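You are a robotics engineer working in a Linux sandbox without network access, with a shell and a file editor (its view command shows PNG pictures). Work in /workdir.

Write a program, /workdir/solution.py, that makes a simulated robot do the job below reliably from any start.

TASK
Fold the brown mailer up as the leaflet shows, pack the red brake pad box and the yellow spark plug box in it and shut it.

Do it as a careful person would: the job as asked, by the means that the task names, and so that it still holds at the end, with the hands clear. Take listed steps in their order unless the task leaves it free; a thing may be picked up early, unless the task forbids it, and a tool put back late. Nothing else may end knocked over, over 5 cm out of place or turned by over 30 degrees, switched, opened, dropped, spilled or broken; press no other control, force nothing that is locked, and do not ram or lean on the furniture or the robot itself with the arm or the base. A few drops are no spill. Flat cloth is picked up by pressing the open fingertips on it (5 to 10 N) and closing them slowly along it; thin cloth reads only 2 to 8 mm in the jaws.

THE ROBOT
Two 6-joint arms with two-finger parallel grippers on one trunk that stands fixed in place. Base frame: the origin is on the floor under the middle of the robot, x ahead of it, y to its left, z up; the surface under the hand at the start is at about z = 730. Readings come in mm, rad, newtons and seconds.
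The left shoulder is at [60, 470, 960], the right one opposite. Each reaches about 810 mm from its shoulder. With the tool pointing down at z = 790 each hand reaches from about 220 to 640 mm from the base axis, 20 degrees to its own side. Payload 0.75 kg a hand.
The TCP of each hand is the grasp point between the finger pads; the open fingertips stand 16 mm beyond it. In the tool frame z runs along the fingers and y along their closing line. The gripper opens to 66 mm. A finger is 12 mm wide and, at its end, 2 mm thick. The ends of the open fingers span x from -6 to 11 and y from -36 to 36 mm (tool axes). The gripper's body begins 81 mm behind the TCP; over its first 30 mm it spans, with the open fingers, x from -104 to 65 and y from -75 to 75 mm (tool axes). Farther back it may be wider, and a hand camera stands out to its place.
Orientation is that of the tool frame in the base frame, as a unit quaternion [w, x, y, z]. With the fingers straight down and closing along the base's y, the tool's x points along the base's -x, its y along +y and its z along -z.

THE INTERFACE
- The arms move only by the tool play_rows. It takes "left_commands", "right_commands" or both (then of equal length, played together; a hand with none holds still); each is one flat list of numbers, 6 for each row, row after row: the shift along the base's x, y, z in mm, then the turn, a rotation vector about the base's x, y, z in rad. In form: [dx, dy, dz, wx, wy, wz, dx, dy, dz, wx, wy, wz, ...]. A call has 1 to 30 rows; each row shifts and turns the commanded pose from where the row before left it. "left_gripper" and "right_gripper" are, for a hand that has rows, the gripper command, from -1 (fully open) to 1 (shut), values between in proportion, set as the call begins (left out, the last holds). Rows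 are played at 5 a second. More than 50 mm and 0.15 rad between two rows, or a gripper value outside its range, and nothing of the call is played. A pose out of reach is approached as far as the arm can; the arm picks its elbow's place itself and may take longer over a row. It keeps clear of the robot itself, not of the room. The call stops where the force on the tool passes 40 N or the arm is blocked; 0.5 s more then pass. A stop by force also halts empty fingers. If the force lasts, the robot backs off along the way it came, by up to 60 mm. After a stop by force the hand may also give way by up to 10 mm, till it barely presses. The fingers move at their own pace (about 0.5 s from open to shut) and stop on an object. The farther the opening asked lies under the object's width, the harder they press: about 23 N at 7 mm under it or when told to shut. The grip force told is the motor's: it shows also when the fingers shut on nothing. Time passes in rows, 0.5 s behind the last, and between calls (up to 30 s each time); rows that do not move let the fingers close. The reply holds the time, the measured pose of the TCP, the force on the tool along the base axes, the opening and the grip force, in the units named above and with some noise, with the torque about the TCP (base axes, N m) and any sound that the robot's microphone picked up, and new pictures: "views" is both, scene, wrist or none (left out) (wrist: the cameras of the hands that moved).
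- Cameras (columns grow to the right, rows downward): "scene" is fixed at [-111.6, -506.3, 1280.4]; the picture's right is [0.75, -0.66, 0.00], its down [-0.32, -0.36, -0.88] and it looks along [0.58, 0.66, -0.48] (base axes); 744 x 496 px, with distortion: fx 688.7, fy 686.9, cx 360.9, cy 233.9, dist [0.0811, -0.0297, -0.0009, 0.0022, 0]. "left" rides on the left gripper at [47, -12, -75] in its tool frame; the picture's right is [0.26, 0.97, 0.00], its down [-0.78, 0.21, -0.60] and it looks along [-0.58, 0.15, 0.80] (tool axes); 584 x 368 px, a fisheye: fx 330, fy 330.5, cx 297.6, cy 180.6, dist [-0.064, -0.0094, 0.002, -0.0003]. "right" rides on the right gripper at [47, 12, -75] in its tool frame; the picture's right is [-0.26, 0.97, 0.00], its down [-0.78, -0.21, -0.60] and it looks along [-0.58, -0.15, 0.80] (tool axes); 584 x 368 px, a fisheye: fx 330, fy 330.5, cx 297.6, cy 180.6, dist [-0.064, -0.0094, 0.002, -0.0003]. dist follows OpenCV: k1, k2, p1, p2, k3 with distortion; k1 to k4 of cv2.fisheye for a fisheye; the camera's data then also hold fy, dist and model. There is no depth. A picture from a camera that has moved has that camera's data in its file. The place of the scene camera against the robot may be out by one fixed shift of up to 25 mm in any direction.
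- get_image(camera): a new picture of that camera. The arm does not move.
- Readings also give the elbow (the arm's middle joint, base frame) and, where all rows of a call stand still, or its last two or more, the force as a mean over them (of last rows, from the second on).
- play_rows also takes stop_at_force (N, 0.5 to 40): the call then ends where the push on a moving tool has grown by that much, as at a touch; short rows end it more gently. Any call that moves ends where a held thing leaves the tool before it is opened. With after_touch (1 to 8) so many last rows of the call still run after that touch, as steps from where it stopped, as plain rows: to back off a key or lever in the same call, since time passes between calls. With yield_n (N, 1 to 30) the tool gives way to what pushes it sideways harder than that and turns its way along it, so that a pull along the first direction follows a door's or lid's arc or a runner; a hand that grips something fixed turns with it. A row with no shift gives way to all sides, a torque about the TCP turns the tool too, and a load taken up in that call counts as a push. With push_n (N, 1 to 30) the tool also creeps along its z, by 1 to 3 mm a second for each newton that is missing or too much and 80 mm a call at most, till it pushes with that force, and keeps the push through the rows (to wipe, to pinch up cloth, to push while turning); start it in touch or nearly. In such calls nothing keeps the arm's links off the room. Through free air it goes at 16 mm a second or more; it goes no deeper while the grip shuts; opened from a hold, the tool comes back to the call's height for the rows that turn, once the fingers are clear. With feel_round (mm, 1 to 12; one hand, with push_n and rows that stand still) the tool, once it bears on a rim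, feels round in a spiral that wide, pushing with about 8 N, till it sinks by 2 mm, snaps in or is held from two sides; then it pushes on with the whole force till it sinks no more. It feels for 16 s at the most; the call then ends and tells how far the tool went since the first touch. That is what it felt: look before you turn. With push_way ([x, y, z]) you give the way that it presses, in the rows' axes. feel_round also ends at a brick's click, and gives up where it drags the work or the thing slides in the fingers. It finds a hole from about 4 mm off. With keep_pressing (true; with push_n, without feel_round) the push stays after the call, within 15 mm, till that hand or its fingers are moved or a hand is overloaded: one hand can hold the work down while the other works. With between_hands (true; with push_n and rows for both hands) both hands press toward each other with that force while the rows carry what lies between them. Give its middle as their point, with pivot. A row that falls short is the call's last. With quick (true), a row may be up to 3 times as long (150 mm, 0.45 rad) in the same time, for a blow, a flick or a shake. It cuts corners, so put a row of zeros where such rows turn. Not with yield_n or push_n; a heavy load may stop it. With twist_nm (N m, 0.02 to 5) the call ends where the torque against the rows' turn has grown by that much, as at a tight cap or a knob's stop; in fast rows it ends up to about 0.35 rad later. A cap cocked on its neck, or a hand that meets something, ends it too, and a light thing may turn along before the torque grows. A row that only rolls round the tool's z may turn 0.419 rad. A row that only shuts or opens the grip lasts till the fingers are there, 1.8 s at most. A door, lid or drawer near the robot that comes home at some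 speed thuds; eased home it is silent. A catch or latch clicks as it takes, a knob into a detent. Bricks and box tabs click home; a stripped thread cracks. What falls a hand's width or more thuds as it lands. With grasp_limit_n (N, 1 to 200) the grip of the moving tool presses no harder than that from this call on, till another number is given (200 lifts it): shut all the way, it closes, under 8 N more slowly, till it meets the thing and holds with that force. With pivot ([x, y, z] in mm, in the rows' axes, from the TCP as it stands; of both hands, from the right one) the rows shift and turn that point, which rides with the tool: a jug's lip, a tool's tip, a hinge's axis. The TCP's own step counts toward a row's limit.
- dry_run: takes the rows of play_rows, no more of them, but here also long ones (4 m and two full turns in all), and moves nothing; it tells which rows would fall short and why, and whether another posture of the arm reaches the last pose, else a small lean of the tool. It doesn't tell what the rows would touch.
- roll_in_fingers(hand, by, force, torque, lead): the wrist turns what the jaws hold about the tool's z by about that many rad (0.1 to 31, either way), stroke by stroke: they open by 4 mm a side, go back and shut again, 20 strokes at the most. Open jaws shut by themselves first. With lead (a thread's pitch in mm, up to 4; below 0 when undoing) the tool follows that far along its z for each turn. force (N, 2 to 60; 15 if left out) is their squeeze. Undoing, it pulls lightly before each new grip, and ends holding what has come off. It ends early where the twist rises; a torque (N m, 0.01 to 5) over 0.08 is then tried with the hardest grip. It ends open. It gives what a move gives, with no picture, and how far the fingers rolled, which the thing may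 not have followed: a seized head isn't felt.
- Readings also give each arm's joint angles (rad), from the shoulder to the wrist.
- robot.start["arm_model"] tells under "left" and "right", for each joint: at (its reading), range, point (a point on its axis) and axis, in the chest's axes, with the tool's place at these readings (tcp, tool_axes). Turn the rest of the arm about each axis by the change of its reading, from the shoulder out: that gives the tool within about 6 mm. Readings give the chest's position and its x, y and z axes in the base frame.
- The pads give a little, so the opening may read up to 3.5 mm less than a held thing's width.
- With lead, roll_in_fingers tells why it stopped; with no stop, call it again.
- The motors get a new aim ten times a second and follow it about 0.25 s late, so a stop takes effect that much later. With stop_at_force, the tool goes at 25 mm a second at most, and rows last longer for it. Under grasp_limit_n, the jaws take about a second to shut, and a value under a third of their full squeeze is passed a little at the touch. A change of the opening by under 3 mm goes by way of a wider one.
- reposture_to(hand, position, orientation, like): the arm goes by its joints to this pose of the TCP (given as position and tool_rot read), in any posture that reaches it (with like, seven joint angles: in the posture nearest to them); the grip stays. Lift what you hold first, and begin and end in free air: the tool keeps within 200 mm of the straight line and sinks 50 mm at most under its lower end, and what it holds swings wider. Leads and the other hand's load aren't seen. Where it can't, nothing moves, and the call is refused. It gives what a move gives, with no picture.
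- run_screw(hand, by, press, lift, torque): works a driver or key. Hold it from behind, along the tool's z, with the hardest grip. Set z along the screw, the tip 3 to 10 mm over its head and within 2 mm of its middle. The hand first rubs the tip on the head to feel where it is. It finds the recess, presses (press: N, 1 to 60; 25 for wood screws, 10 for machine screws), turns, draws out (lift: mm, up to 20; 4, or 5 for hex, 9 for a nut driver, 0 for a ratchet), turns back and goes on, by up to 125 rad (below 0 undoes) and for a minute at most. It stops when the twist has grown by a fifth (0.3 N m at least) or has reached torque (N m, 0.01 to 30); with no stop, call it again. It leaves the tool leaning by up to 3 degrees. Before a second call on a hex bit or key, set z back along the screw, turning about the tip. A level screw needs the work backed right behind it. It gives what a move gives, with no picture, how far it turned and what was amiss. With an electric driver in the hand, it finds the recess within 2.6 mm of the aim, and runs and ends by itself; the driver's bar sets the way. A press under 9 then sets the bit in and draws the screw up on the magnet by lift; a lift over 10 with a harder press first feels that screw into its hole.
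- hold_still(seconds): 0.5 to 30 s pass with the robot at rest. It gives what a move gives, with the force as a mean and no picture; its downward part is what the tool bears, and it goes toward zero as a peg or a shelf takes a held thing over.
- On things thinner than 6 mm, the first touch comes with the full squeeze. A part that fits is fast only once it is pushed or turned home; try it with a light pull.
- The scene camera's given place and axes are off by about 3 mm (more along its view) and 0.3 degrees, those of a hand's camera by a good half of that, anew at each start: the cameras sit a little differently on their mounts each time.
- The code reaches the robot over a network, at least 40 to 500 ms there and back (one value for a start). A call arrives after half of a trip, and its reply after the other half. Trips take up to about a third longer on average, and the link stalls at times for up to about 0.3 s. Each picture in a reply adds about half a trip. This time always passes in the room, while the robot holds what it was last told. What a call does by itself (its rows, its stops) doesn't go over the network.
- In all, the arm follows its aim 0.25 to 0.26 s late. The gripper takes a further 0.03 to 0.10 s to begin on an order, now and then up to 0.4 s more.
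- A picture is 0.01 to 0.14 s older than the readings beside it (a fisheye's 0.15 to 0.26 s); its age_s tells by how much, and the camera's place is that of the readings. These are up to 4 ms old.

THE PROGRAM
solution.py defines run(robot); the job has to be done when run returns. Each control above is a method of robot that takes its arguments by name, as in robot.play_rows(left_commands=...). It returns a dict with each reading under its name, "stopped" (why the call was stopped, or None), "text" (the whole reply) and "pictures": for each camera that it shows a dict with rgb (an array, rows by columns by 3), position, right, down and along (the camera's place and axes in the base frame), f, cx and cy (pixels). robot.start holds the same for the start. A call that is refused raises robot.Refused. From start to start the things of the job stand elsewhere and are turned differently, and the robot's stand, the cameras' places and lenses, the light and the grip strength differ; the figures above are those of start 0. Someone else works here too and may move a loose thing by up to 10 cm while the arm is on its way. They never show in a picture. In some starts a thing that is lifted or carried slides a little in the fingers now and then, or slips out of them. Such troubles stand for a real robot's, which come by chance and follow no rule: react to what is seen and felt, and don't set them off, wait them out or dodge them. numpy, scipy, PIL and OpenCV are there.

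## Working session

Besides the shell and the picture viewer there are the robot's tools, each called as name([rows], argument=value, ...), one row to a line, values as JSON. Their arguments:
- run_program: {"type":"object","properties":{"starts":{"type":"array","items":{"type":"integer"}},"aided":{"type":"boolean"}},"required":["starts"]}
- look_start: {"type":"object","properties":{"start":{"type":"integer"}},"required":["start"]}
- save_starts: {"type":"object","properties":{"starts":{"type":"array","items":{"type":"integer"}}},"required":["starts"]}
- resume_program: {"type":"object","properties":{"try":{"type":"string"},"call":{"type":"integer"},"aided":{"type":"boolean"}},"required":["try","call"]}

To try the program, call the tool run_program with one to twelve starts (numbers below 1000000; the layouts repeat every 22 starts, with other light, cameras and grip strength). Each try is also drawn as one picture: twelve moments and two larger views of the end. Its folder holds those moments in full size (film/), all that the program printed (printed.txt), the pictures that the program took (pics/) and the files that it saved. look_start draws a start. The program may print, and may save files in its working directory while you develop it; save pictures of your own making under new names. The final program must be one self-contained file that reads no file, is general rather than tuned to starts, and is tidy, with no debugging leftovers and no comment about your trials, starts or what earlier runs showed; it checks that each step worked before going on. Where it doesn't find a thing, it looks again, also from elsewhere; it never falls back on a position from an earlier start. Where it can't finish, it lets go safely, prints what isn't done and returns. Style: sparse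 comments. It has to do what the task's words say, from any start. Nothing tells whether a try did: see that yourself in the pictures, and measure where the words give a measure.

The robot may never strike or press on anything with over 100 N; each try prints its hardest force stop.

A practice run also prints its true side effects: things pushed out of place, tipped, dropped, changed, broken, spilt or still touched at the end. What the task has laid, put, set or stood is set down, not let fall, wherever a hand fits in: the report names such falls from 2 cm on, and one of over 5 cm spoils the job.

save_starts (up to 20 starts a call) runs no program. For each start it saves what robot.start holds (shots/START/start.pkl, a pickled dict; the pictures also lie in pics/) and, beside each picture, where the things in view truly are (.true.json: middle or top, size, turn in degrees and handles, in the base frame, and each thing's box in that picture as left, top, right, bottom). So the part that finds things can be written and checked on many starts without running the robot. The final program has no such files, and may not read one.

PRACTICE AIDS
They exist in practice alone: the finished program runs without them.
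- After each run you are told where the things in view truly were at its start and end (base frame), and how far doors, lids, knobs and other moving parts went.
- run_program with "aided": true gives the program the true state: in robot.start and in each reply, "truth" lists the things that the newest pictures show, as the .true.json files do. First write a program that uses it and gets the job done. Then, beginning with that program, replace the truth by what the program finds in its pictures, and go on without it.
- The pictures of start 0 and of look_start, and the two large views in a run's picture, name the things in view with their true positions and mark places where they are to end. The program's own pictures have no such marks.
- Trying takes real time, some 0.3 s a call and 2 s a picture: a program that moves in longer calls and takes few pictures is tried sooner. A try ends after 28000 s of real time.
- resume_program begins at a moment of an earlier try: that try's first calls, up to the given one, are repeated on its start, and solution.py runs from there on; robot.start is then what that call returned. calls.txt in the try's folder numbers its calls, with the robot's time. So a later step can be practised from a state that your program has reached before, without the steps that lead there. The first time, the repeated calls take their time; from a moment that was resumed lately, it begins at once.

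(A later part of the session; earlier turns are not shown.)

run_program(starts=[133,134,138,139,142,144,145,147,148,149,150,153], aided=true)

```text
start 133: the program ran to its end; ended at 1177 s after 421 calls; force stops 1, the hardest at 40 N; side effects: none; picture: runs/062_start133/film.png
truly, at the start (base frame, mm): brown mailer middle [354.0, 38.0, 731.0], turned -57.0 degrees; red brake pad box middle [487.0, -222.0, 741.0], turned 158.0 degrees; brown mailer inside top [358.0, 41.0, 733.0], turned -57.0 degrees; yellow spark plug box middle [564.0, -140.0, 741.0], turned -109.0 degrees; brown mailer left outer wall middle [288.0, 141.0, 731.0], turned to -0.0 degrees (shut 90.0, open 0.0); brown mailer left back ear middle [359.0, 176.0, 731.0], turned to 0.0 degrees (shut 90.0, open 0.0); brown mailer back wall middle [422.0, 82.0, 731.0], turned to -0.0 degrees (shut 90.0, open 0.0); brown mailer left wall top middle [270.0, 168.0, 731.0], turned to -0.0 degrees (shut 90.0, open 0.0); brown mailer left front ear middle [227.0, 90.0, 731.0], turned to -0.0 degrees (shut 90.0, open 0.0); brown mailer front wall middle [287.0, -5.0, 731.0], turned to 0.0 degrees (shut 90.0, open 0.0); brown mailer left inner wall middle [253.0, 195.0, 731.0], turned to -0.0 degrees (shut 90.0, open 0.0); brown mailer left lid wing middle [432.0, 212.0, 731.0], turned to 0.0 degrees (shut 90.0, open 0.0); brown mailer lid middle [488.0, 125.0, 731.0], turned to -0.0 degrees (shut 90.0, open 0.0); blue jet kit box middle [323.0, -163.0, 739.0], turned -121.0 degrees; brown mailer right back ear middle [482.0, -13.0, 731.0], turned to 0.0 degrees (shut 90.0, open 0.0); brown mailer right outer wall middle [421.0, -64.0, 731.0], turned to -0.0 degrees (shut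 90.0, open 0.0)
truly, at the end (base frame, mm): brown mailer middle [404.0, 19.0, 731.0], turned -113.0 degrees; red brake pad box middle [391.0, -22.0, 744.0], turned -112.0 degrees; brown mailer inside top [408.0, 18.0, 733.0], turned -113.0 degrees; yellow spark plug box middle [409.0, 47.0, 744.0], turned -23.0 degrees; brown mailer right lid wing middle [369.0, -54.0, 801.0], turned to 92.7 degrees (shut 90.0, open 0.0); brown mailer right wall top middle [368.0, -64.0, 789.0], turned to 93.9 degrees (shut 90.0, open 0.0); brown mailer left lid wing middle [434.0, 96.0, 801.0], turned to 88.7 degrees (shut 90.0, open 0.0); brown mailer left wall top middle [440.0, 102.0, 789.0], turned to 93.0 degrees (shut 90.0, open 0.0); brown mailer right outer wall middle [367.0, -67.0, 761.0], turned to 89.6 degrees (shut 90.0, open 0.0); brown mailer tuck flap middle [354.0, 41.0, 837.0], turned to 59.8 degrees (shut 90.0, open 0.0); blue jet kit box middle [323.0, -163.0, 739.0], turned -121.0 degrees; brown mailer lid middle [413.0, 16.0, 818.0], turned to 53.3 degrees (shut 90.0, open 0.0); brown mailer left outer wall middle [441.0, 105.0, 761.0], turned to 89.5 degrees (shut 90.0, open 0.0); round orange lens middle [305.0, -300.0, 754.0], turned -90.0 degrees; brown mailer front wall middle [357.0, 39.0, 760.0], turned to 91.3 degrees (shut 90.0, open 0.0); round orange lens middle [405.0, -300.0, 754.0], turned -90.0 degrees
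truly, parts that move: brown mailer left outer wall turns from 90 (shut) to 0 (open) degrees: -0 at the start, -0.2 to 90.4 on the way, 89.5 at the end; brown mailer left back ear turns from 90 (shut) to 0 (open) degrees: 0 at the start, -15 to 148.5 on the way, 89.5 at the end; brown mailer back wall turns from 90 (shut) to 0 (open) degrees: -0 at the start, -0 to 140.1 on the way, 91.3 at the end; brown mailer left wall top turns from 90 (shut) to 0 (open) degrees: -0 at the start, -0 to 97.8 on the way, 93 at the end; brown mailer left front ear turns from 90 (shut) to 0 (open) degrees: -0 at the start, -15.6 to 156.5 on the way, 89.5 at the end; brown mailer front wall turns from 90 (shut) to 0 (open) degrees: 0 at the start, 0 to 140.2 on the way, 91.3 at the end; brown mailer left inner wall turns from 90 (shut) to 0 (open) degrees: -0 at the start, -0 to 109.6 on the way, 86.2 at the end; brown mailer left lid wing turns from 90 (shut) to 0 (open) degrees: 0 at the start, 0 to 151.8 on the way, 88.7 at the end
right side wall: injected
right side wall: stopped in row 4 (right hand): the force on the tool passed its limit at 40 N (the readings are from after the stop); the commanded pose is now the measured one
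trouble shutting the lid not done 422

start 134: the program ran to its end; ended at 662 s after 219 calls; force stops 1, the hardest at 40 N; side effects: none; picture: runs/062_start134/film.png
truly, at the start (base frame, mm): brown mailer middle [372.0, 30.0, 731.0], turned -93.0 degrees; red brake pad box middle [545.0, -171.0, 741.0], turned -118.0 degrees; brown mailer inside top [376.0, 30.0, 733.0], turned -93.0 degrees; yellow spark plug box middle [484.0, -243.0, 741.0], turned -87.0 degrees; brown mailer front wall middle [292.0, 35.0, 731.0], turned to 0.0 degrees (shut 90.0, open 0.0); brown mailer left front ear middle [300.0, 147.0, 731.0], turned to -0.0 degrees (shut 90.0, open 0.0); brown mailer right inner wall middle [361.0, -156.0, 731.0], turned to -0.0 degrees (shut 90.0, open 0.0); round orange lens middle [355.0, -300.0, 754.0], turned -90.0 degrees; brown mailer right wall top middle [363.0, -124.0, 731.0], turned to -0.0 degrees (shut 90.0, open 0.0); brown mailer right outer wall middle [365.0, -92.0, 731.0], turned to -0.0 degrees (shut 90.0, open 0.0); brown mailer right front ear middle [286.0, -77.0, 731.0], turned to -0.0 degrees (shut 90.0, open 0.0); blue jet kit box middle [396.0, -232.0, 739.0], turned -94.0 degrees; brown mailer left outer wall middle [380.0, 152.0, 731.0], turned to -0.0 degrees (shut 90.0, open 0.0); brown mailer left wall top middle [382.0, 185.0, 731.0], turned to -0.0 degrees (shut 90.0, open 0.0); round orange lens middle [455.0, -300.0, 754.0], turned -90.0 degrees; brown mailer right back ear middle [444.0, -87.0, 731.0], turned to 0.0 degrees (shut 90.0, open 0.0)
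truly, at the end (base frame, mm): brown mailer middle [386.0, 21.0, 731.0], turned -100.0 degrees; red brake pad box middle [545.0, -171.0, 741.0], turned -118.0 degrees; brown mailer inside top [390.0, 21.0, 733.0], turned -100.0 degrees; yellow spark plug box middle [484.0, -243.0, 741.0], turned -87.0 degrees; brown mailer right lid wing middle [425.0, -91.0, 839.0], turned to 0.1 degrees (shut 90.0, open 0.0); brown mailer left lid wing middle [462.0, 112.0, 839.0], turned to -0.0 degrees (shut 90.0, open 0.0); brown mailer left inner wall middle [404.0, 124.0, 800.0], turned to 35.8 degrees (shut 90.0, open 0.0); brown mailer right wall top middle [369.0, -67.0, 789.0], turned to 92.4 degrees (shut 90.0, open 0.0); brown mailer left wall top middle [409.0, 147.0, 781.0], turned to 56.7 degrees (shut 90.0, open 0.0); brown mailer tuck flap middle [449.0, 10.0, 914.0], turned to -0.0 degrees (shut 90.0, open 0.0); brown mailer right front ear middle [339.0, -62.0, 761.0], turned to 89.4 degrees (shut 90.0, open 0.0); brown mailer right outer wall middle [369.0, -71.0, 761.0], turned to 89.5 degrees (shut 90.0, open 0.0); brown mailer right inner wall middle [370.0, -64.0, 761.0], turned to 86.9 degrees (shut 90.0, open 0.0); brown mailer right back ear middle [400.0, -73.0, 760.0], turned to 89.4 degrees (shut 90.0, open 0.0); brown mailer left front ear middle [371.0, 115.0, 761.0], turned to 90.4 degrees (shut 90.0, open 0.0); brown mailer left outer wall middle [406.0, 131.0, 755.0], turned to 52.0 degrees (shut 90.0, open 0.0)
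truly, parts that move: brown mailer front wall turns from 90 (shut) to 0 (open) degrees: 0 at the start, 0 to 141 on the way, 86 at the end; brown mailer left front ear turns from 90 (shut) to 0 (open) degrees: -0 at the start, -14.9 to 151.8 on the way, 90.4 at the end; brown mailer right inner wall turns from 90 (shut) to 0 (open) degrees: -0 at the start, -0.1 to 110.1 on the way, 86.9 at the end; brown mailer right wall top turns from 90 (shut) to 0 (open) degrees: -0 at the start, -0.2 to 98.4 on the way, 92.4 at the end; brown mailer right outer wall turns from 90 (shut) to 0 (open) degrees: -0 at the start, -0 to 90.4 on the way, 89.5 at the end; brown mailer right front ear turns from 90 (shut) to 0 (open) degrees: -0 at the start, -13.8 to 151.3 on the way, 89.4 at the end; brown mailer left outer wall turns from 90 (shut) to 0 (open) degrees: -0 at the start, -0 to 90.5 on the way, 52 at the end; brown mailer left wall top turns from 90 (shut) to 0 (open) degrees: -0 at the start, -0.1 to 97.5 on the way, 56.7 at the end
left side wall: injected
left side wall: stopped in row 16 (left hand): the force on the tool passed its limit at 40 N (the readings are from after the stop); the commanded pose is now the measured one
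left side wall: out of reach
left side wall: out of reach
trouble left side wall not done 220

start 138: the program ran to its end; ended at 1096 s after 405 calls; force stops 0; side effects: none; picture: runs/062_start138/film.png
truly, at the start (base frame, mm): brown mailer middle [251.0, 7.0, 731.0], turned -79.0 degrees; red brake pad box middle [499.0, -248.0, 741.0], turned -147.0 degrees; brown mailer inside top [255.0, 8.0, 733.0], turned -79.0 degrees; yellow spark plug box middle [364.0, -260.0, 741.0], turned -85.0 degrees; brown mailer back wall middle [330.0, 22.0, 731.0], turned to -0.0 degrees (shut 90.0, open 0.0); brown mailer lid middle [408.0, 37.0, 731.0], turned to -0.0 degrees (shut 90.0, open 0.0); brown mailer left back ear middle [308.0, 132.0, 731.0], turned to 0.0 degrees (shut 90.0, open 0.0); brown mailer left lid wing middle [389.0, 138.0, 731.0], turned to 0.0 degrees (shut 90.0, open 0.0); brown mailer tuck flap middle [481.0, 51.0, 731.0], turned to -0.0 degrees (shut 90.0, open 0.0); brown mailer left outer wall middle [228.0, 128.0, 731.0], turned to -0.0 degrees (shut 90.0, open 0.0); brown mailer right lid wing middle [427.0, -64.0, 731.0], turned to 0.0 degrees (shut 90.0, open 0.0); brown mailer right back ear middle [349.0, -89.0, 731.0], turned to 0.0 degrees (shut 90.0, open 0.0); round orange lens middle [355.0, -350.0, 754.0], turned -90.0 degrees; brown mailer left wall top middle [222.0, 159.0, 731.0], turned to -0.0 degrees (shut 90.0, open 0.0); brown mailer right outer wall middle [274.0, -113.0, 731.0], turned to -0.0 degrees (shut 90.0, open 0.0); brown mailer front wall middle [172.0, -8.0, 731.0], turned to 0.0 degrees (shut 90.0, open 0.0)
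truly, at the end (base frame, mm): brown mailer middle [426.0, 0.0, 731.0], turned -124.0 degrees; red brake pad box middle [407.0, -38.0, 744.0], turned 62.0 degrees; yellow spark plug box middle [432.0, 33.0, 744.0], turned 148.0 degrees; brown mailer right lid wing middle [380.0, -66.0, 804.0], turned to 93.5 degrees (shut 90.0, open 0.0); brown mailer right wall top middle [377.0, -75.0, 789.0], turned to 93.9 degrees (shut 90.0, open 0.0); brown mailer tuck flap middle [384.0, 28.0, 843.0], turned to 59.8 degrees (shut 90.0, open 0.0); brown mailer left lid wing middle [470.0, 69.0, 804.0], turned to 91.2 degrees (shut 90.0, open 0.0); brown mailer right outer wall middle [375.0, -78.0, 761.0], turned to 89.5 degrees (shut 90.0, open 0.0); brown mailer left wall top middle [476.0, 75.0, 789.0], turned to 93.4 degrees (shut 90.0, open 0.0); brown mailer right front ear middle [351.0, -58.0, 761.0], turned to 89.4 degrees (shut 90.0, open 0.0); brown mailer left front ear middle [451.0, 92.0, 761.0], turned to 89.5 degrees (shut 90.0, open 0.0); brown mailer lid middle [436.0, -6.0, 821.0], turned to 50.0 degrees (shut 90.0, open 0.0); brown mailer left outer wall middle [478.0, 78.0, 761.0], turned to 89.5 degrees (shut 90.0, open 0.0); brown mailer front wall middle [382.0, 30.0, 760.0], turned to 86.1 degrees (shut 90.0, open 0.0); brown mailer back wall middle [469.0, -28.0, 761.0], turned to 91.3 degrees (shut 90.0, open 0.0); blue jet kit box middle [234.0, -252.0, 739.0], turned -105.0 degrees
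truly, parts that move: brown mailer back wall turns from 90 (shut) to 0 (open) degrees: -0 at the start, -0 to 139 on the way, 91.3 at the end; brown mailer lid turns from 90 (shut) to 0 (open) degrees: -0 at the start, -3.6 to 83.7 on the way, 50 at the end; brown mailer left back ear turns from 90 (shut) to 0 (open) degrees: 0 at the start, -13.8 to 143.5 on the way, 89.5 at the end; brown mailer left lid wing turns from 90 (shut) to 0 (open) degrees: 0 at the start, -0.9 to 153 on the way, 91.2 at the end; brown mailer tuck flap turns from 90 (shut) to 0 (open) degrees: -0 at the start, -1.3 to 124.7 on the way, 59.8 at the end; brown mailer left outer wall turns from 90 (shut) to 0 (open) degrees: -0 at the start, -0.1 to 90.4 on the way, 89.5 at the end; brown mailer right lid wing turns from 90 (shut) to 0 (open) degrees: 0 at the start, -3.7 to 156.9 on the way, 93.5 at the end; brown mailer right back ear turns from 90 (shut) to 0 (open) degrees: 0 at the start, -1.2 to 125.6 on the way, 89.4 at the end
right side wall: injected
red box: injected
shutting the lid: the tuck has not gone in
shutting the lid: the tuck has not gone in
shutting the lid: the tuck has not gone in
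shutting the lid: the tuck has not gone in
trouble shutting the lid not done 406

start 139: the program ran to its end; ended at 1004 s after 338 calls; force stops 0; side effects: none; picture: runs/062_start139/film.png
truly, at the start (base frame, mm): brown mailer middle [352.0, 57.0, 731.0], turned -106.0 degrees; red brake pad box middle [576.0, -151.0, 741.0], turned -166.0 degrees; brown mailer inside top [356.0, 56.0, 733.0], turned -106.0 degrees; yellow spark plug box middle [377.0, -223.0, 741.0], turned -118.0 degrees; brown mailer back wall middle [430.0, 34.0, 731.0], turned to -0.0 degrees (shut 90.0, open 0.0); brown mailer left back ear middle [460.0, 142.0, 731.0], turned to 0.0 degrees (shut 90.0, open 0.0); brown mailer left outer wall middle [387.0, 174.0, 731.0], turned to -0.0 degrees (shut 90.0, open 0.0); brown mailer left wall top middle [396.0, 205.0, 731.0], turned to -0.0 degrees (shut 90.0, open 0.0); brown mailer left lid wing middle [535.0, 110.0, 731.0], turned to 0.0 degrees (shut 90.0, open 0.0); brown mailer left front ear middle [308.0, 187.0, 731.0], turned to -0.0 degrees (shut 90.0, open 0.0); brown mailer front wall middle [275.0, 79.0, 731.0], turned to 0.0 degrees (shut 90.0, open 0.0); brown mailer lid middle [505.0, 12.0, 731.0], turned to -0.0 degrees (shut 90.0, open 0.0); brown mailer left inner wall middle [405.0, 235.0, 731.0], turned to -0.0 degrees (shut 90.0, open 0.0); brown mailer right back ear middle [396.0, -73.0, 731.0], turned to 0.0 degrees (shut 90.0, open 0.0); brown mailer right outer wall middle [318.0, -61.0, 731.0], turned to -0.0 degrees (shut 90.0, open 0.0); blue jet kit box middle [262.0, -205.0, 739.0], turned -110.0 degrees
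truly, at the end (base frame, mm): brown mailer right wall top middle [359.0, -57.0, 789.0], turned to 94.0 degrees (shut 90.0, open 0.0); brown mailer left wall top middle [402.0, 119.0, 789.0], turned to 93.0 degrees (shut 90.0, open 0.0); brown mailer right outer wall middle [358.0, -60.0, 761.0], turned to 89.5 degrees (shut 90.0, open 0.0); brown mailer right lid wing middle [363.0, -49.0, 766.0], turned to 91.2 degrees (shut 90.0, open 0.0); brown mailer right inner wall middle [360.0, -53.0, 761.0], turned to 85.3 degrees (shut 90.0, open 0.0); brown mailer left outer wall middle [403.0, 122.0, 761.0], turned to 89.5 degrees (shut 90.0, open 0.0); brown mailer left lid wing middle [401.0, 110.0, 766.0], turned to 91.8 degrees (shut 90.0, open 0.0); brown mailer left inner wall middle [401.0, 115.0, 761.0], turned to 86.2 degrees (shut 90.0, open 0.0); blue jet kit box middle [262.0, -205.0, 739.0], turned -110.0 degrees; brown mailer lid middle [381.0, 31.0, 787.0], turned to 91.9 degrees (shut 90.0, open 0.0); round orange lens middle [305.0, -300.0, 754.0], turned -90.0 degrees; brown mailer front wall middle [330.0, 43.0, 760.0], turned to 89.8 degrees (shut 90.0, open 0.0); brown mailer tuck flap middle [333.0, 43.0, 759.0], turned to 87.6 degrees (shut 90.0, open 0.0); round orange lens middle [405.0, -300.0, 754.0], turned -90.0 degrees; brown mailer back wall middle [430.0, 19.0, 761.0], turned to 90.7 degrees (shut 90.0, open 0.0); chrome reflector bowl middle [370.0, -385.0, 741.0], turned -90.0 degrees
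truly, parts that move: brown mailer back wall turns from 90 (shut) to 0 (open) degrees: -0 at the start, -0 to 141.2 on the way, 90.7 at the end; brown mailer left back ear turns from 90 (shut) to 0 (open) degrees: 0 at the start, -14.8 to 152.9 on the way, 89.4 at the end; brown mailer left outer wall turns from 90 (shut) to 0 (open) degrees: -0 at the start, -0.2 to 90.5 on the way, 89.5 at the end; brown mailer left wall top turns from 90 (shut) to 0 (open) degrees: -0 at the start, -0 to 98 on the way, 93 at the end; brown mailer left lid wing turns from 90 (shut) to 0 (open) degrees: 0 at the start, -1.5 to 154 on the way, 91.8 at the end; brown mailer left front ear turns from 90 (shut) to 0 (open) degrees: -0 at the start, -15.5 to 154 on the way, 89.4 at the end; brown mailer front wall turns from 90 (shut) to 0 (open) degrees: 0 at the start, 0 to 141 on the way, 89.8 at the end; brown mailer lid turns from 90 (shut) to 0 (open) degrees: -0 at the start, -9.1 to 92 on the way, 91.9 at the end

start 142: the program ran to its end; ended at 976 s after 347 calls; force stops 0; side effects: none; picture: runs/062_start142/film.png
truly, at the start (base frame, mm): brown mailer middle [343.0, 77.0, 731.0], turned -111.0 degrees; red brake pad box middle [505.0, -266.0, 741.0], turned -131.0 degrees; brown mailer inside top [346.0, 76.0, 733.0], turned -111.0 degrees; yellow spark plug box middle [483.0, -154.0, 741.0], turned -119.0 degrees; brown mailer front wall middle [268.0, 106.0, 731.0], turned to 0.0 degrees (shut 90.0, open 0.0); brown mailer back wall middle [418.0, 48.0, 731.0], turned to -0.0 degrees (shut 90.0, open 0.0); blue jet kit box middle [381.0, -159.0, 739.0], turned -98.0 degrees; brown mailer left outer wall middle [386.0, 192.0, 731.0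], turned to -0.0 degrees (shut 90.0, open 0.0); brown mailer right inner wall middle [276.0, -97.0, 731.0], turned to -0.0 degrees (shut 90.0, open 0.0); brown mailer left front ear middle [309.0, 211.0, 731.0], turned to -0.0 degrees (shut 90.0, open 0.0); brown mailer left back ear middle [457.0, 154.0, 731.0], turned to 0.0 degrees (shut 90.0, open 0.0); brown mailer right wall top middle [287.0, -67.0, 731.0], turned to -0.0 degrees (shut 90.0, open 0.0); round orange lens middle [305.0, -300.0, 754.0], turned -90.0 degrees; brown mailer right outer wall middle [299.0, -37.0, 731.0], turned to -0.0 degrees (shut 90.0, open 0.0); brown mailer left wall top middle [398.0, 222.0, 731.0], turned to -0.0 degrees (shut 90.0, open 0.0); brown mailer right back ear middle [376.0, -56.0, 731.0], turned to 0.0 degrees (shut 90.0, open 0.0)
truly, at the end (base frame, mm): brown mailer left wall top middle [389.0, 111.0, 789.0], turned to 93.5 degrees (shut 90.0, open 0.0); brown mailer right wall top middle [361.0, -67.0, 789.0], turned to 94.2 degrees (shut 90.0, open 0.0); brown mailer left outer wall middle [389.0, 115.0, 761.0], turned to 89.5 degrees (shut 90.0, open 0.0); brown mailer left lid wing middle [389.0, 103.0, 766.0], turned to 88.9 degrees (shut 90.0, open 0.0); brown mailer right outer wall middle [361.0, -70.0, 761.0], turned to 89.5 degrees (shut 90.0, open 0.0); brown mailer right lid wing middle [364.0, -58.0, 766.0], turned to 91.6 degrees (shut 90.0, open 0.0); brown mailer left inner wall middle [388.0, 108.0, 761.0], turned to 85.8 degrees (shut 90.0, open 0.0); brown mailer right inner wall middle [362.0, -63.0, 761.0], turned to 85.1 degrees (shut 90.0, open 0.0); blue jet kit box middle [381.0, -159.0, 739.0], turned -98.0 degrees; brown mailer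 lid middle [375.0, 22.0, 787.0], turned to 91.6 degrees (shut 90.0, open 0.0); round orange lens middle [305.0, -300.0, 754.0], turned -90.0 degrees; brown mailer front wall middle [324.0, 30.0, 760.0], turned to 89.4 degrees (shut 90.0, open 0.0); brown mailer tuck flap middle [327.0, 30.0, 759.0], turned to 87.9 degrees (shut 90.0, open 0.0); round orange lens middle [405.0, -300.0, 754.0], turned -90.0 degrees; brown mailer back wall middle [425.0, 14.0, 761.0], turned to 91.0 degrees (shut 90.0, open 0.0); chrome reflector bowl middle [370.0, -385.0, 741.0], turned -90.0 degrees
truly, parts that move: brown mailer front wall turns from 90 (shut) to 0 (open) degrees: 0 at the start, 0 to 141 on the way, 89.4 at the end; brown mailer back wall turns from 90 (shut) to 0 (open) degrees: -0 at the start, -0 to 141.2 on the way, 91 at the end; brown mailer left outer wall turns from 90 (shut) to 0 (open) degrees: -0 at the start, -1 to 90.5 on the way, 89.5 at the end; brown mailer right inner wall turns from 90 (shut) to 0 (open) degrees: -0 at the start, -0.1 to 109.1 on the way, 85.1 at the end; brown mailer left front ear turns from 90 (shut) to 0 (open) degrees: -0 at the start, -15 to 155.5 on the way, 89.4 at the end; brown mailer left back ear turns from 90 (shut) to 0 (open) degrees: 0 at the start, -15.1 to 153.1 on the way, 89.5 at the end; brown mailer right wall top turns from 90 (shut) to 0 (open) degrees: -0 at the start, -0.1 to 98.4 on the way, 94.2 at the end; brown mailer right outer wall turns from 90 (shut) to 0 (open) degrees: -0 at the start, -0.1 to 90.4 on the way, 89.5 at the end
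red box: the right hand is held up

start 144: the program ran to its end; ended at 1131 s after 360 calls; force stops 0; side effects: none; picture: runs/062_start144/film.png
truly, at the start (base frame, mm): brown mailer middle [328.0, -27.0, 731.0], turned -87.0 degrees; red brake pad box middle [493.0, -239.0, 741.0], turned 5.0 degrees; brown mailer inside top [332.0, -27.0, 733.0], turned -87.0 degrees; yellow spark plug box middle [530.0, -318.0, 741.0], turned -104.0 degrees; round orange lens middle [405.0, -400.0, 754.0], turned -90.0 degrees; blue jet kit box middle [321.0, -304.0, 739.0], turned -75.0 degrees; round orange lens middle [305.0, -400.0, 754.0], turned -90.0 degrees; brown mailer right inner wall middle [336.0, -214.0, 731.0], turned to -0.0 degrees (shut 90.0, open 0.0); brown mailer right wall top middle [335.0, -182.0, 731.0], turned to -0.0 degrees (shut 90.0, open 0.0); brown mailer right back ear middle [412.0, -136.0, 731.0], turned to 0.0 degrees (shut 90.0, open 0.0); brown mailer right outer wall middle [333.0, -150.0, 731.0], turned to -0.0 degrees (shut 90.0, open 0.0); brown mailer right lid wing middle [492.0, -123.0, 731.0], turned to 0.0 degrees (shut 90.0, open 0.0); chrome reflector bowl middle [370.0, -485.0, 741.0], turned -90.0 degrees; brown mailer right front ear middle [254.0, -143.0, 731.0], turned to -0.0 degrees (shut 90.0, open 0.0); brown mailer front wall middle [247.0, -31.0, 731.0], turned to 0.0 degrees (shut 90.0, open 0.0); large white bulb middle [280.0, -517.0, 757.0], turned -90.0 degrees
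truly, at the end (base frame, mm): brown mailer middle [402.0, 25.0, 731.0], turned -120.0 degrees; red brake pad box middle [386.0, -14.0, 744.0], turned 61.0 degrees; yellow spark plug box middle [413.0, 54.0, 744.0], turned -29.0 degrees; brown mailer right lid wing middle [360.0, -44.0, 802.0], turned to 93.2 degrees (shut 90.0, open 0.0); brown mailer right wall top middle [357.0, -54.0, 789.0], turned to 93.7 degrees (shut 90.0, open 0.0); brown mailer left lid wing middle [440.0, 97.0, 802.0], turned to 91.6 degrees (shut 90.0, open 0.0); brown mailer tuck flap middle [355.0, 52.0, 837.0], turned to 59.1 degrees (shut 90.0, open 0.0); brown mailer right outer wall middle [356.0, -56.0, 761.0], turned to 89.5 degrees (shut 90.0, open 0.0); brown mailer left wall top middle [446.0, 103.0, 789.0], turned to 93.2 degrees (shut 90.0, open 0.0); brown mailer lid middle [410.0, 20.0, 819.0], turned to 53.4 degrees (shut 90.0, open 0.0); brown mailer left outer wall middle [448.0, 106.0, 761.0], turned to 89.5 degrees (shut 90.0, open 0.0); brown mailer front wall middle [358.0, 50.0, 760.0], turned to 91.3 degrees (shut 90.0, open 0.0); brown mailer back wall middle [446.0, 0.0, 761.0], turned to 91.1 degrees (shut 90.0, open 0.0); blue jet kit box middle [321.0, -304.0, 739.0], turned -75.0 degrees; round orange lens middle [305.0, -400.0, 754.0], turned -90.0 degrees; round orange lens middle [405.0, -400.0, 754.0], turned -90.0 degrees
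truly, parts that move: brown mailer right inner wall turns from 90 (shut) to 0 (open) degrees: -0 at the start, -0.2 to 109.6 on the way, 85.6 at the end; brown mailer right wall top turns from 90 (shut) to 0 (open) degrees: -0 at the start, -0.2 to 97.4 on the way, 93.7 at the end; brown mailer right back ear turns from 90 (shut) to 0 (open) degrees: 0 at the start, -1.3 to 150.6 on the way, 89.5 at the end; brown mailer right outer wall turns from 90 (shut) to 0 (open) degrees: -0 at the start, -0 to 90.4 on the way, 89.5 at the end; brown mailer right lid wing turns from 90 (shut) to 0 (open) degrees: 0 at the start, -3.4 to 156.4 on the way, 93.2 at the end; brown mailer right front ear turns from 90 (shut) to 0 (open) degrees: -0 at the start, -12.5 to 149.8 on the way, 89.5 at the end; brown mailer front wall turns from 90 (shut) to 0 (open) degrees: 0 at the start, 0 to 140.5 on the way, 91.3 at the end; brown mailer back wall turns from 90 (shut) to 0 (open) degrees: -0 at the start, -0 to 140.8 on the way, 91.1 at the end
trouble shutting the lid not done 361

start 145: the program ran to its end; ended at 1040 s after 373 calls; force stops 0; side effects: none; picture: runs/062_start145/film.png
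truly, at the start (base frame, mm): brown mailer middle [335.0, 69.0, 731.0], turned -78.0 degrees; red brake pad box middle [509.0, -175.0, 741.0], turned -54.0 degrees; brown mailer inside top [339.0, 70.0, 733.0], turned -78.0 degrees; yellow spark plug box middle [380.0, -236.0, 741.0], turned -89.0 degrees; brown mailer left back ear middle [390.0, 195.0, 731.0], turned to 0.0 degrees (shut 90.0, open 0.0); brown mailer back wall middle [414.0, 86.0, 731.0], turned to -0.0 degrees (shut 90.0, open 0.0); brown mailer left outer wall middle [310.0, 189.0, 731.0], turned to -0.0 degrees (shut 90.0, open 0.0); brown mailer left lid wing middle [471.0, 203.0, 731.0], turned to 0.0 degrees (shut 90.0, open 0.0); brown mailer left wall top middle [304.0, 221.0, 731.0], turned to -0.0 degrees (shut 90.0, open 0.0); brown mailer lid middle [491.0, 101.0, 731.0], turned to -0.0 degrees (shut 90.0, open 0.0); brown mailer left inner wall middle [298.0, 252.0, 731.0], turned to -0.0 degrees (shut 90.0, open 0.0); brown mailer left front ear middle [235.0, 164.0, 731.0], turned to -0.0 degrees (shut 90.0, open 0.0); brown mailer front wall middle [256.0, 53.0, 731.0], turned to 0.0 degrees (shut 90.0, open 0.0); brown mailer tuck flap middle [565.0, 117.0, 731.0], turned to -0.0 degrees (shut 90.0, open 0.0); brown mailer right back ear middle [435.0, -25.0, 731.0], turned to 0.0 degrees (shut 90.0, open 0.0); brown mailer right lid wing middle [512.0, 1.0, 731.0], turned to 0.0 degrees (shut 90.0, open 0.0)
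truly, at the end (base frame, mm): brown mailer right wall top middle [363.0, -54.0, 789.0], turned to 94.0 degrees (shut 90.0, open 0.0); brown mailer left wall top middle [401.0, 123.0, 789.0], turned to 92.9 degrees (shut 90.0, open 0.0); brown mailer right outer wall middle [363.0, -57.0, 761.0], turned to 89.5 degrees (shut 90.0, open 0.0); brown mailer right lid wing middle [367.0, -45.0, 766.0], turned to 92.6 degrees (shut 90.0, open 0.0); brown mailer left outer wall middle [402.0, 126.0, 761.0], turned to 89.5 degrees (shut 90.0, open 0.0); brown mailer left lid wing middle [401.0, 115.0, 766.0], turned to 88.9 degrees (shut 90.0, open 0.0); brown mailer right inner wall middle [364.0, -50.0, 761.0], turned to 85.3 degrees (shut 90.0, open 0.0); brown mailer left inner wall middle [400.0, 119.0, 761.0], turned to 86.4 degrees (shut 90.0, open 0.0); blue jet kit box middle [260.0, -138.0, 739.0], turned -97.0 degrees; brown mailer lid middle [383.0, 34.0, 787.0], turned to 92.2 degrees (shut 90.0, open 0.0); round orange lens middle [305.0, -300.0, 754.0], turned -90.0 degrees; brown mailer front wall middle [332.0, 45.0, 760.0], turned to 90.0 degrees (shut 90.0, open 0.0); brown mailer tuck flap middle [335.0, 44.0, 759.0], turned to 87.3 degrees (shut 90.0, open 0.0); round orange lens middle [405.0, -300.0, 754.0], turned -90.0 degrees; brown mailer back wall middle [432.0, 24.0, 761.0], turned to 90.5 degrees (shut 90.0, open 0.0); chrome reflector bowl middle [370.0, -385.0, 741.0], turned -90.0 degrees
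truly, parts that move: brown mailer left back ear turns from 90 (shut) to 0 (open) degrees: 0 at the start, -14.7 to 148.8 on the way, 89.4 at the end; brown mailer back wall turns from 90 (shut) to 0 (open) degrees: -0 at the start, -0 to 141.2 on the way, 90.5 at the end; brown mailer left outer wall turns from 90 (shut) to 0 (open) degrees: -0 at the start, -0 to 90.5 on the way, 89.5 at the end; brown mailer left lid wing turns from 90 (shut) to 0 (open) degrees: 0 at the start, 0 to 153.6 on the way, 88.9 at the end; brown mailer left wall top turns from 90 (shut) to 0 (open) degrees: -0 at the start, -0 to 95.9 on the way, 92.9 at the end; brown mailer lid turns from 90 (shut) to 0 (open) degrees: -0 at the start, -6.2 to 92.2 on the way, 92.2 at the end; brown mailer left inner wall turns from 90 (shut) to 0 (open) degrees: -0 at the start, -0 to 109.9 on the way, 86.4 at the end; brown mailer left front ear turns from 90 (shut) to 0 (open) degrees: -0 at the start, -14.9 to 154 on the way, 89.4 at the end
left ears: injected
left side wall: injected

start 147: the program ran to its end; ended at 1124 s after 395 calls; force stops 0; side effects: none; picture: runs/062_start147/film.png
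truly, at the start (base frame, mm): brown mailer middle [378.0, 48.0, 731.0], turned -71.0 degrees; red brake pad box middle [554.0, -180.0, 741.0], turned 178.0 degrees; brown mailer inside top [382.0, 50.0, 733.0], turned -71.0 degrees; yellow spark plug box middle [462.0, -198.0, 741.0], turned 160.0 degrees; brown mailer front wall middle [302.0, 22.0, 731.0], turned to 0.0 degrees (shut 90.0, open 0.0); brown mailer left outer wall middle [337.0, 164.0, 731.0], turned to -0.0 degrees (shut 90.0, open 0.0); brown mailer left front ear middle [266.0, 128.0, 731.0], turned to -0.0 degrees (shut 90.0, open 0.0); brown mailer back wall middle [454.0, 75.0, 731.0], turned to -0.0 degrees (shut 90.0, open 0.0); brown mailer left wall top middle [327.0, 194.0, 731.0], turned to -0.0 degrees (shut 90.0, open 0.0); brown mailer left back ear middle [415.0, 181.0, 731.0], turned to 0.0 degrees (shut 90.0, open 0.0); brown mailer left inner wall middle [316.0, 224.0, 731.0], turned to -0.0 degrees (shut 90.0, open 0.0); round orange lens middle [305.0, -300.0, 754.0], turned -90.0 degrees; round orange lens middle [405.0, -300.0, 754.0], turned -90.0 degrees; brown mailer right front ear middle [340.0, -84.0, 731.0], turned to -0.0 degrees (shut 90.0, open 0.0); brown mailer right outer wall middle [418.0, -67.0, 731.0], turned to -0.0 degrees (shut 90.0, open 0.0); blue jet kit box middle [299.0, -159.0, 739.0], turned -64.0 degrees
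truly, at the end (base frame, mm): brown mailer middle [400.0, 3.0, 731.0], turned -125.0 degrees; red brake pad box middle [374.0, -30.0, 744.0], turned 56.0 degrees; brown mailer inside top [403.0, 1.0, 733.0], turned -125.0 degrees; yellow spark plug box middle [404.0, 34.0, 744.0], turned -32.0 degrees; brown mailer right lid wing middle [350.0, -62.0, 801.0], turned to 90.4 degrees (shut 90.0, open 0.0); brown mailer right wall top middle [348.0, -70.0, 789.0], turned to 93.5 degrees (shut 90.0, open 0.0); brown mailer tuck flap middle [356.0, 35.0, 834.0], turned to 63.1 degrees (shut 90.0, open 0.0); brown mailer left lid wing middle [445.0, 73.0, 801.0], turned to 88.0 degrees (shut 90.0, open 0.0); brown mailer right outer wall middle [346.0, -73.0, 761.0], turned to 89.5 degrees (shut 90.0, open 0.0); brown mailer right inner wall middle [350.0, -67.0, 761.0], turned to 85.8 degrees (shut 90.0, open 0.0); blue jet kit box middle [299.0, -159.0, 739.0], turned -64.0 degrees; brown mailer left wall top middle [452.0, 77.0, 789.0], turned to 92.9 degrees (shut 90.0, open 0.0); brown mailer lid middle [408.0, -2.0, 818.0], turned to 53.7 degrees (shut 90.0, open 0.0); brown mailer left outer wall middle [454.0, 80.0, 761.0], turned to 89.5 degrees (shut 90.0, open 0.0); round orange lens middle [305.0, -300.0, 754.0], turned -90.0 degrees; brown mailer front wall middle [359.0, 33.0, 760.0], turned to 91.3 degrees (shut 90.0, open 0.0)
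truly, parts that move: brown mailer front wall turns from 90 (shut) to 0 (open) degrees: 0 at the start, 0 to 140.2 on the way, 91.3 at the end; brown mailer left outer wall turns from 90 (shut) to 0 (open) degrees: -0 at the start, -0.1 to 90.4 on the way, 89.5 at the end; brown mailer left front ear turns from 90 (shut) to 0 (open) degrees: -0 at the start, -14 to 149.6 on the way, 89.5 at the end; brown mailer back wall turns from 90 (shut) to 0 (open) degrees: -0 at the start, -0 to 140.4 on the way, 91.3 at the end; brown mailer left wall top turns from 90 (shut) to 0 (open) degrees: -0 at the start, -0 to 98.3 on the way, 92.9 at the end; brown mailer left back ear turns from 90 (shut) to 0 (open) degrees: 0 at the start, -13.6 to 150.2 on the way, 89.5 at the end; brown mailer left inner wall turns from 90 (shut) to 0 (open) degrees: -0 at the start, -0 to 110.5 on the way, 86.4 at the end; brown mailer right front ear turns from 90 (shut) to 0 (open) degrees: -0 at the start, -11.7 to 146.2 on the way, 89.5 at the end
red box: injected drop
shutting the lid: the tuck has not gone in
trouble shutting the lid not done 396

start 148: the program ran to its end; ended at 513 s after 167 calls; force stops 0; side effects: none; picture: runs/062_start148/film.png
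truly, at the start (base frame, mm): brown mailer middle [353.0, 85.0, 731.0], turned -78.0 degrees; red brake pad box middle [458.0, -177.0, 741.0], turned -62.0 degrees; brown mailer inside top [357.0, 86.0, 733.0], turned -78.0 degrees; yellow spark plug box middle [553.0, -247.0, 741.0], turned 168.0 degrees; brown mailer left outer wall middle [327.0, 205.0, 731.0], turned to -0.0 degrees (shut 90.0, open 0.0); brown mailer left front ear middle [252.0, 178.0, 731.0], turned to -0.0 degrees (shut 90.0, open 0.0); brown mailer front wall middle [274.0, 68.0, 731.0], turned to 0.0 degrees (shut 90.0, open 0.0); round orange lens middle [405.0, -300.0, 754.0], turned -90.0 degrees; round orange lens middle [305.0, -300.0, 754.0], turned -90.0 degrees; brown mailer left wall top middle [320.0, 237.0, 731.0], turned to -0.0 degrees (shut 90.0, open 0.0); brown mailer left back ear middle [407.0, 212.0, 731.0], turned to 0.0 degrees (shut 90.0, open 0.0); brown mailer back wall middle [432.0, 102.0, 731.0], turned to -0.0 degrees (shut 90.0, open 0.0); blue jet kit box middle [325.0, -185.0, 739.0], turned -88.0 degrees; brown mailer left inner wall middle [314.0, 267.0, 731.0], turned to -0.0 degrees (shut 90.0, open 0.0); brown mailer right inner wall middle [392.0, -97.0, 731.0], turned to -0.0 degrees (shut 90.0, open 0.0); brown mailer left lid wing middle [487.0, 219.0, 731.0], turned to 0.0 degrees (shut 90.0, open 0.0)
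truly, at the end (base frame, mm): brown mailer middle [339.0, 29.0, 731.0], turned -93.0 degrees; red brake pad box middle [458.0, -177.0, 741.0], turned -62.0 degrees; brown mailer inside top [343.0, 29.0, 733.0], turned -93.0 degrees; yellow spark plug box middle [553.0, -247.0, 741.0], turned 168.0 degrees; brown mailer left lid wing middle [399.0, 129.0, 840.0], turned to 0.5 degrees (shut 90.0, open 0.0); brown mailer right lid wing middle [388.0, -77.0, 840.0], turned to 0.2 degrees (shut 90.0, open 0.0); brown mailer right wall top middle [333.0, -61.0, 790.0], turned to 81.0 degrees (shut 90.0, open 0.0); brown mailer tuck flap middle [396.0, 26.0, 915.0], turned to -0.0 degrees (shut 90.0, open 0.0); brown mailer left front ear middle [312.0, 122.0, 761.0], turned to 88.0 degrees (shut 90.0, open 0.0); brown mailer left back ear middle [374.0, 117.0, 760.0], turned to 90.1 degrees (shut 90.0, open 0.0); brown mailer left inner wall middle [349.0, 215.0, 733.0], turned to 0.7 degrees (shut 90.0, open 0.0); brown mailer left wall top middle [347.0, 184.0, 732.0], turned to 0.7 degrees (shut 90.0, open 0.0); brown mailer left outer wall middle [346.0, 152.0, 732.0], turned to 0.5 degrees (shut 90.0, open 0.0); brown mailer right front ear middle [301.0, -59.0, 761.0], turned to 89.4 degrees (shut 90.0, open 0.0); brown mailer right outer wall middle [333.0, -64.0, 761.0], turned to 89.6 degrees (shut 90.0, open 0.0); brown mailer lid middle [394.0, 26.0, 839.0], turned to -0.0 degrees (shut 90.0, open 0.0)
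truly, parts that move: brown mailer left outer wall turns from 90 (shut) to 0 (open) degrees: -0 at the start, -0 to 8.1 on the way, 0.5 at the end; brown mailer left front ear turns from 90 (shut) to 0 (open) degrees: -0 at the start, -15.2 to 148.4 on the way, 88 at the end; brown mailer front wall turns from 90 (shut) to 0 (open) degrees: 0 at the start, 0 to 141.1 on the way, 83.9 at the end; brown mailer left wall top turns from 90 (shut) to 0 (open) degrees: -0 at the start, -0 to 1.3 on the way, 0.7 at the end; brown mailer left back ear turns from 90 (shut) to 0 (open) degrees: 0 at the start, -14.7 to 152 on the way, 90.1 at the end; brown mailer back wall turns from 90 (shut) to 0 (open) degrees: -0 at the start, -0 to 141.3 on the way, 88.1 at the end; brown mailer left inner wall turns from 90 (shut) to 0 (open) degrees: -0 at the start, -0 to 1.2 on the way, 0.7 at the end; brown mailer right inner wall turns from 90 (shut) to 0 (open) degrees: -0 at the start, -0 to 110.3 on the way, 98.2 at the end
right side wall: injected
right side wall: the right hand is held up
right side wall: the right hand is held up
right side wall: the right hand is held up
trouble right side wall not done 168

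start 149: the program ran to its end; ended at 1013 s after 356 calls; force stops 0; side effects: none; picture: runs/062_start149/film.png
truly, at the start (base frame, mm): brown mailer middle [315.0, 51.0, 731.0], turned -73.0 degrees; red brake pad box middle [520.0, -258.0, 741.0], turned 105.0 degrees; brown mailer inside top [318.0, 52.0, 733.0], turned -73.0 degrees; yellow spark plug box middle [386.0, -218.0, 741.0], turned -84.0 degrees; round orange lens middle [405.0, -300.0, 754.0], turned -90.0 degrees; chrome reflector bowl middle [370.0, -385.0, 741.0], turned -90.0 degrees; round orange lens middle [305.0, -300.0, 754.0], turned -90.0 degrees; black lamp housing middle [485.0, -435.0, 744.0], turned -90.0 degrees; brown mailer back wall middle [392.0, 75.0, 731.0], turned to -0.0 degrees (shut 90.0, open 0.0); red reflector button middle [360.0, -457.0, 737.0], turned -90.0 degrees; large white bulb middle [280.0, -417.0, 757.0], turned -90.0 degrees; brown mailer front wall middle [238.0, 28.0, 731.0], turned to 0.0 degrees (shut 90.0, open 0.0); brown mailer left back ear middle [357.0, 182.0, 731.0], turned to 0.0 degrees (shut 90.0, open 0.0); brown mailer right back ear middle [423.0, -33.0, 731.0], turned to 0.0 degrees (shut 90.0, open 0.0); brown mailer left outer wall middle [279.0, 168.0, 731.0], turned to -0.0 degrees (shut 90.0, open 0.0); brown mailer right outer wall middle [351.0, -66.0, 731.0], turned to -0.0 degrees (shut 90.0, open 0.0)
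truly, at the end (base frame, mm): brown mailer right wall top middle [330.0, -56.0, 789.0], turned to 94.1 degrees (shut 90.0, open 0.0); brown mailer left wall top middle [361.0, 121.0, 789.0], turned to 93.4 degrees (shut 90.0, open 0.0); brown mailer left outer wall middle [362.0, 125.0, 761.0], turned to 89.5 degrees (shut 90.0, open 0.0); brown mailer right outer wall middle [330.0, -60.0, 761.0], turned to 89.5 degrees (shut 90.0, open 0.0); brown mailer left lid wing middle [361.0, 113.0, 766.0], turned to 91.4 degrees (shut 90.0, open 0.0); brown mailer right lid wing middle [333.0, -47.0, 766.0], turned to 93.5 degrees (shut 90.0, open 0.0); brown mailer left inner wall middle [361.0, 118.0, 761.0], turned to 85.9 degrees (shut 90.0, open 0.0); brown mailer right inner wall middle [331.0, -53.0, 761.0], turned to 85.2 degrees (shut 90.0, open 0.0); blue jet kit box middle [268.0, -165.0, 739.0], turned -87.0 degrees; brown mailer lid middle [346.0, 32.0, 787.0], turned to 91.5 degrees (shut 90.0, open 0.0); round orange lens middle [305.0, -300.0, 754.0], turned -90.0 degrees; brown mailer front wall middle [295.0, 41.0, 760.0], turned to 89.3 degrees (shut 90.0, open 0.0); brown mailer tuck flap middle [298.0, 41.0, 759.0], turned to 88.0 degrees (shut 90.0, open 0.0); brown mailer back wall middle [396.0, 24.0, 761.0], turned to 91.1 degrees (shut 90.0, open 0.0); round orange lens middle [405.0, -300.0, 754.0], turned -90.0 degrees; chrome reflector bowl middle [370.0, -385.0, 741.0], turned -90.0 degrees
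truly, parts that move: brown mailer back wall turns from 90 (shut) to 0 (open) degrees: -0 at the start, -0 to 141.3 on the way, 91.1 at the end; brown mailer front wall turns from 90 (shut) to 0 (open) degrees: 0 at the start, 0 to 141.1 on the way, 89.3 at the end; brown mailer left back ear turns from 90 (shut) to 0 (open) degrees: 0 at the start, -14.8 to 148.6 on the way, 89.5 at the end; brown mailer right back ear turns from 90 (shut) to 0 (open) degrees: 0 at the start, -1.2 to 151.4 on the way, 89.5 at the end; brown mailer left outer wall turns from 90 (shut) to 0 (open) degrees: -0 at the start, -0.3 to 90.4 on the way, 89.5 at the end; brown mailer right outer wall turns from 90 (shut) to 0 (open) degrees: -0 at the start, -0 to 90.4 on the way, 89.5 at the end; brown mailer right inner wall turns from 90 (shut) to 0 (open) degrees: -0 at the start, -0 to 110.1 on the way, 85.2 at the end; brown mailer right wall top turns from 90 (shut) to 0 (open) degrees: -0 at the start, -0 to 98.7 on the way, 94.1 at the end
right wing and tuck: injected

start 150: the program ran to its end; ended at 1172 s after 364 calls; force stops 0; side effects: none; picture: runs/062_start150/film.png
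truly, at the start (base frame, mm): brown mailer middle [366.0, 47.0, 731.0], turned -75.0 degrees; red brake pad box middle [520.0, -260.0, 741.0], turned -93.0 degrees; brown mailer inside top [370.0, 48.0, 733.0], turned -75.0 degrees; yellow spark plug box middle [547.0, -140.0, 741.0], turned 61.0 degrees; round orange lens middle [405.0, -300.0, 754.0], turned -90.0 degrees; round orange lens middle [305.0, -300.0, 754.0], turned -90.0 degrees; blue jet kit box middle [284.0, -192.0, 739.0], turned -91.0 degrees; brown mailer left outer wall middle [335.0, 166.0, 731.0], turned to -0.0 degrees (shut 90.0, open 0.0); brown mailer right inner wall middle [414.0, -133.0, 731.0], turned to -0.0 degrees (shut 90.0, open 0.0); brown mailer front wall middle [288.0, 27.0, 731.0], turned to 0.0 degrees (shut 90.0, open 0.0); brown mailer left front ear middle [261.0, 136.0, 731.0], turned to -0.0 degrees (shut 90.0, open 0.0); brown mailer right wall top middle [406.0, -102.0, 731.0], turned to -0.0 degrees (shut 90.0, open 0.0); brown mailer back wall middle [444.0, 68.0, 731.0], turned to -0.0 degrees (shut 90.0, open 0.0); brown mailer left wall top middle [326.0, 197.0, 731.0], turned to -0.0 degrees (shut 90.0, open 0.0); brown mailer left back ear middle [414.0, 176.0, 731.0], turned to 0.0 degrees (shut 90.0, open 0.0); brown mailer right front ear middle [318.0, -82.0, 731.0], turned to -0.0 degrees (shut 90.0, open 0.0)
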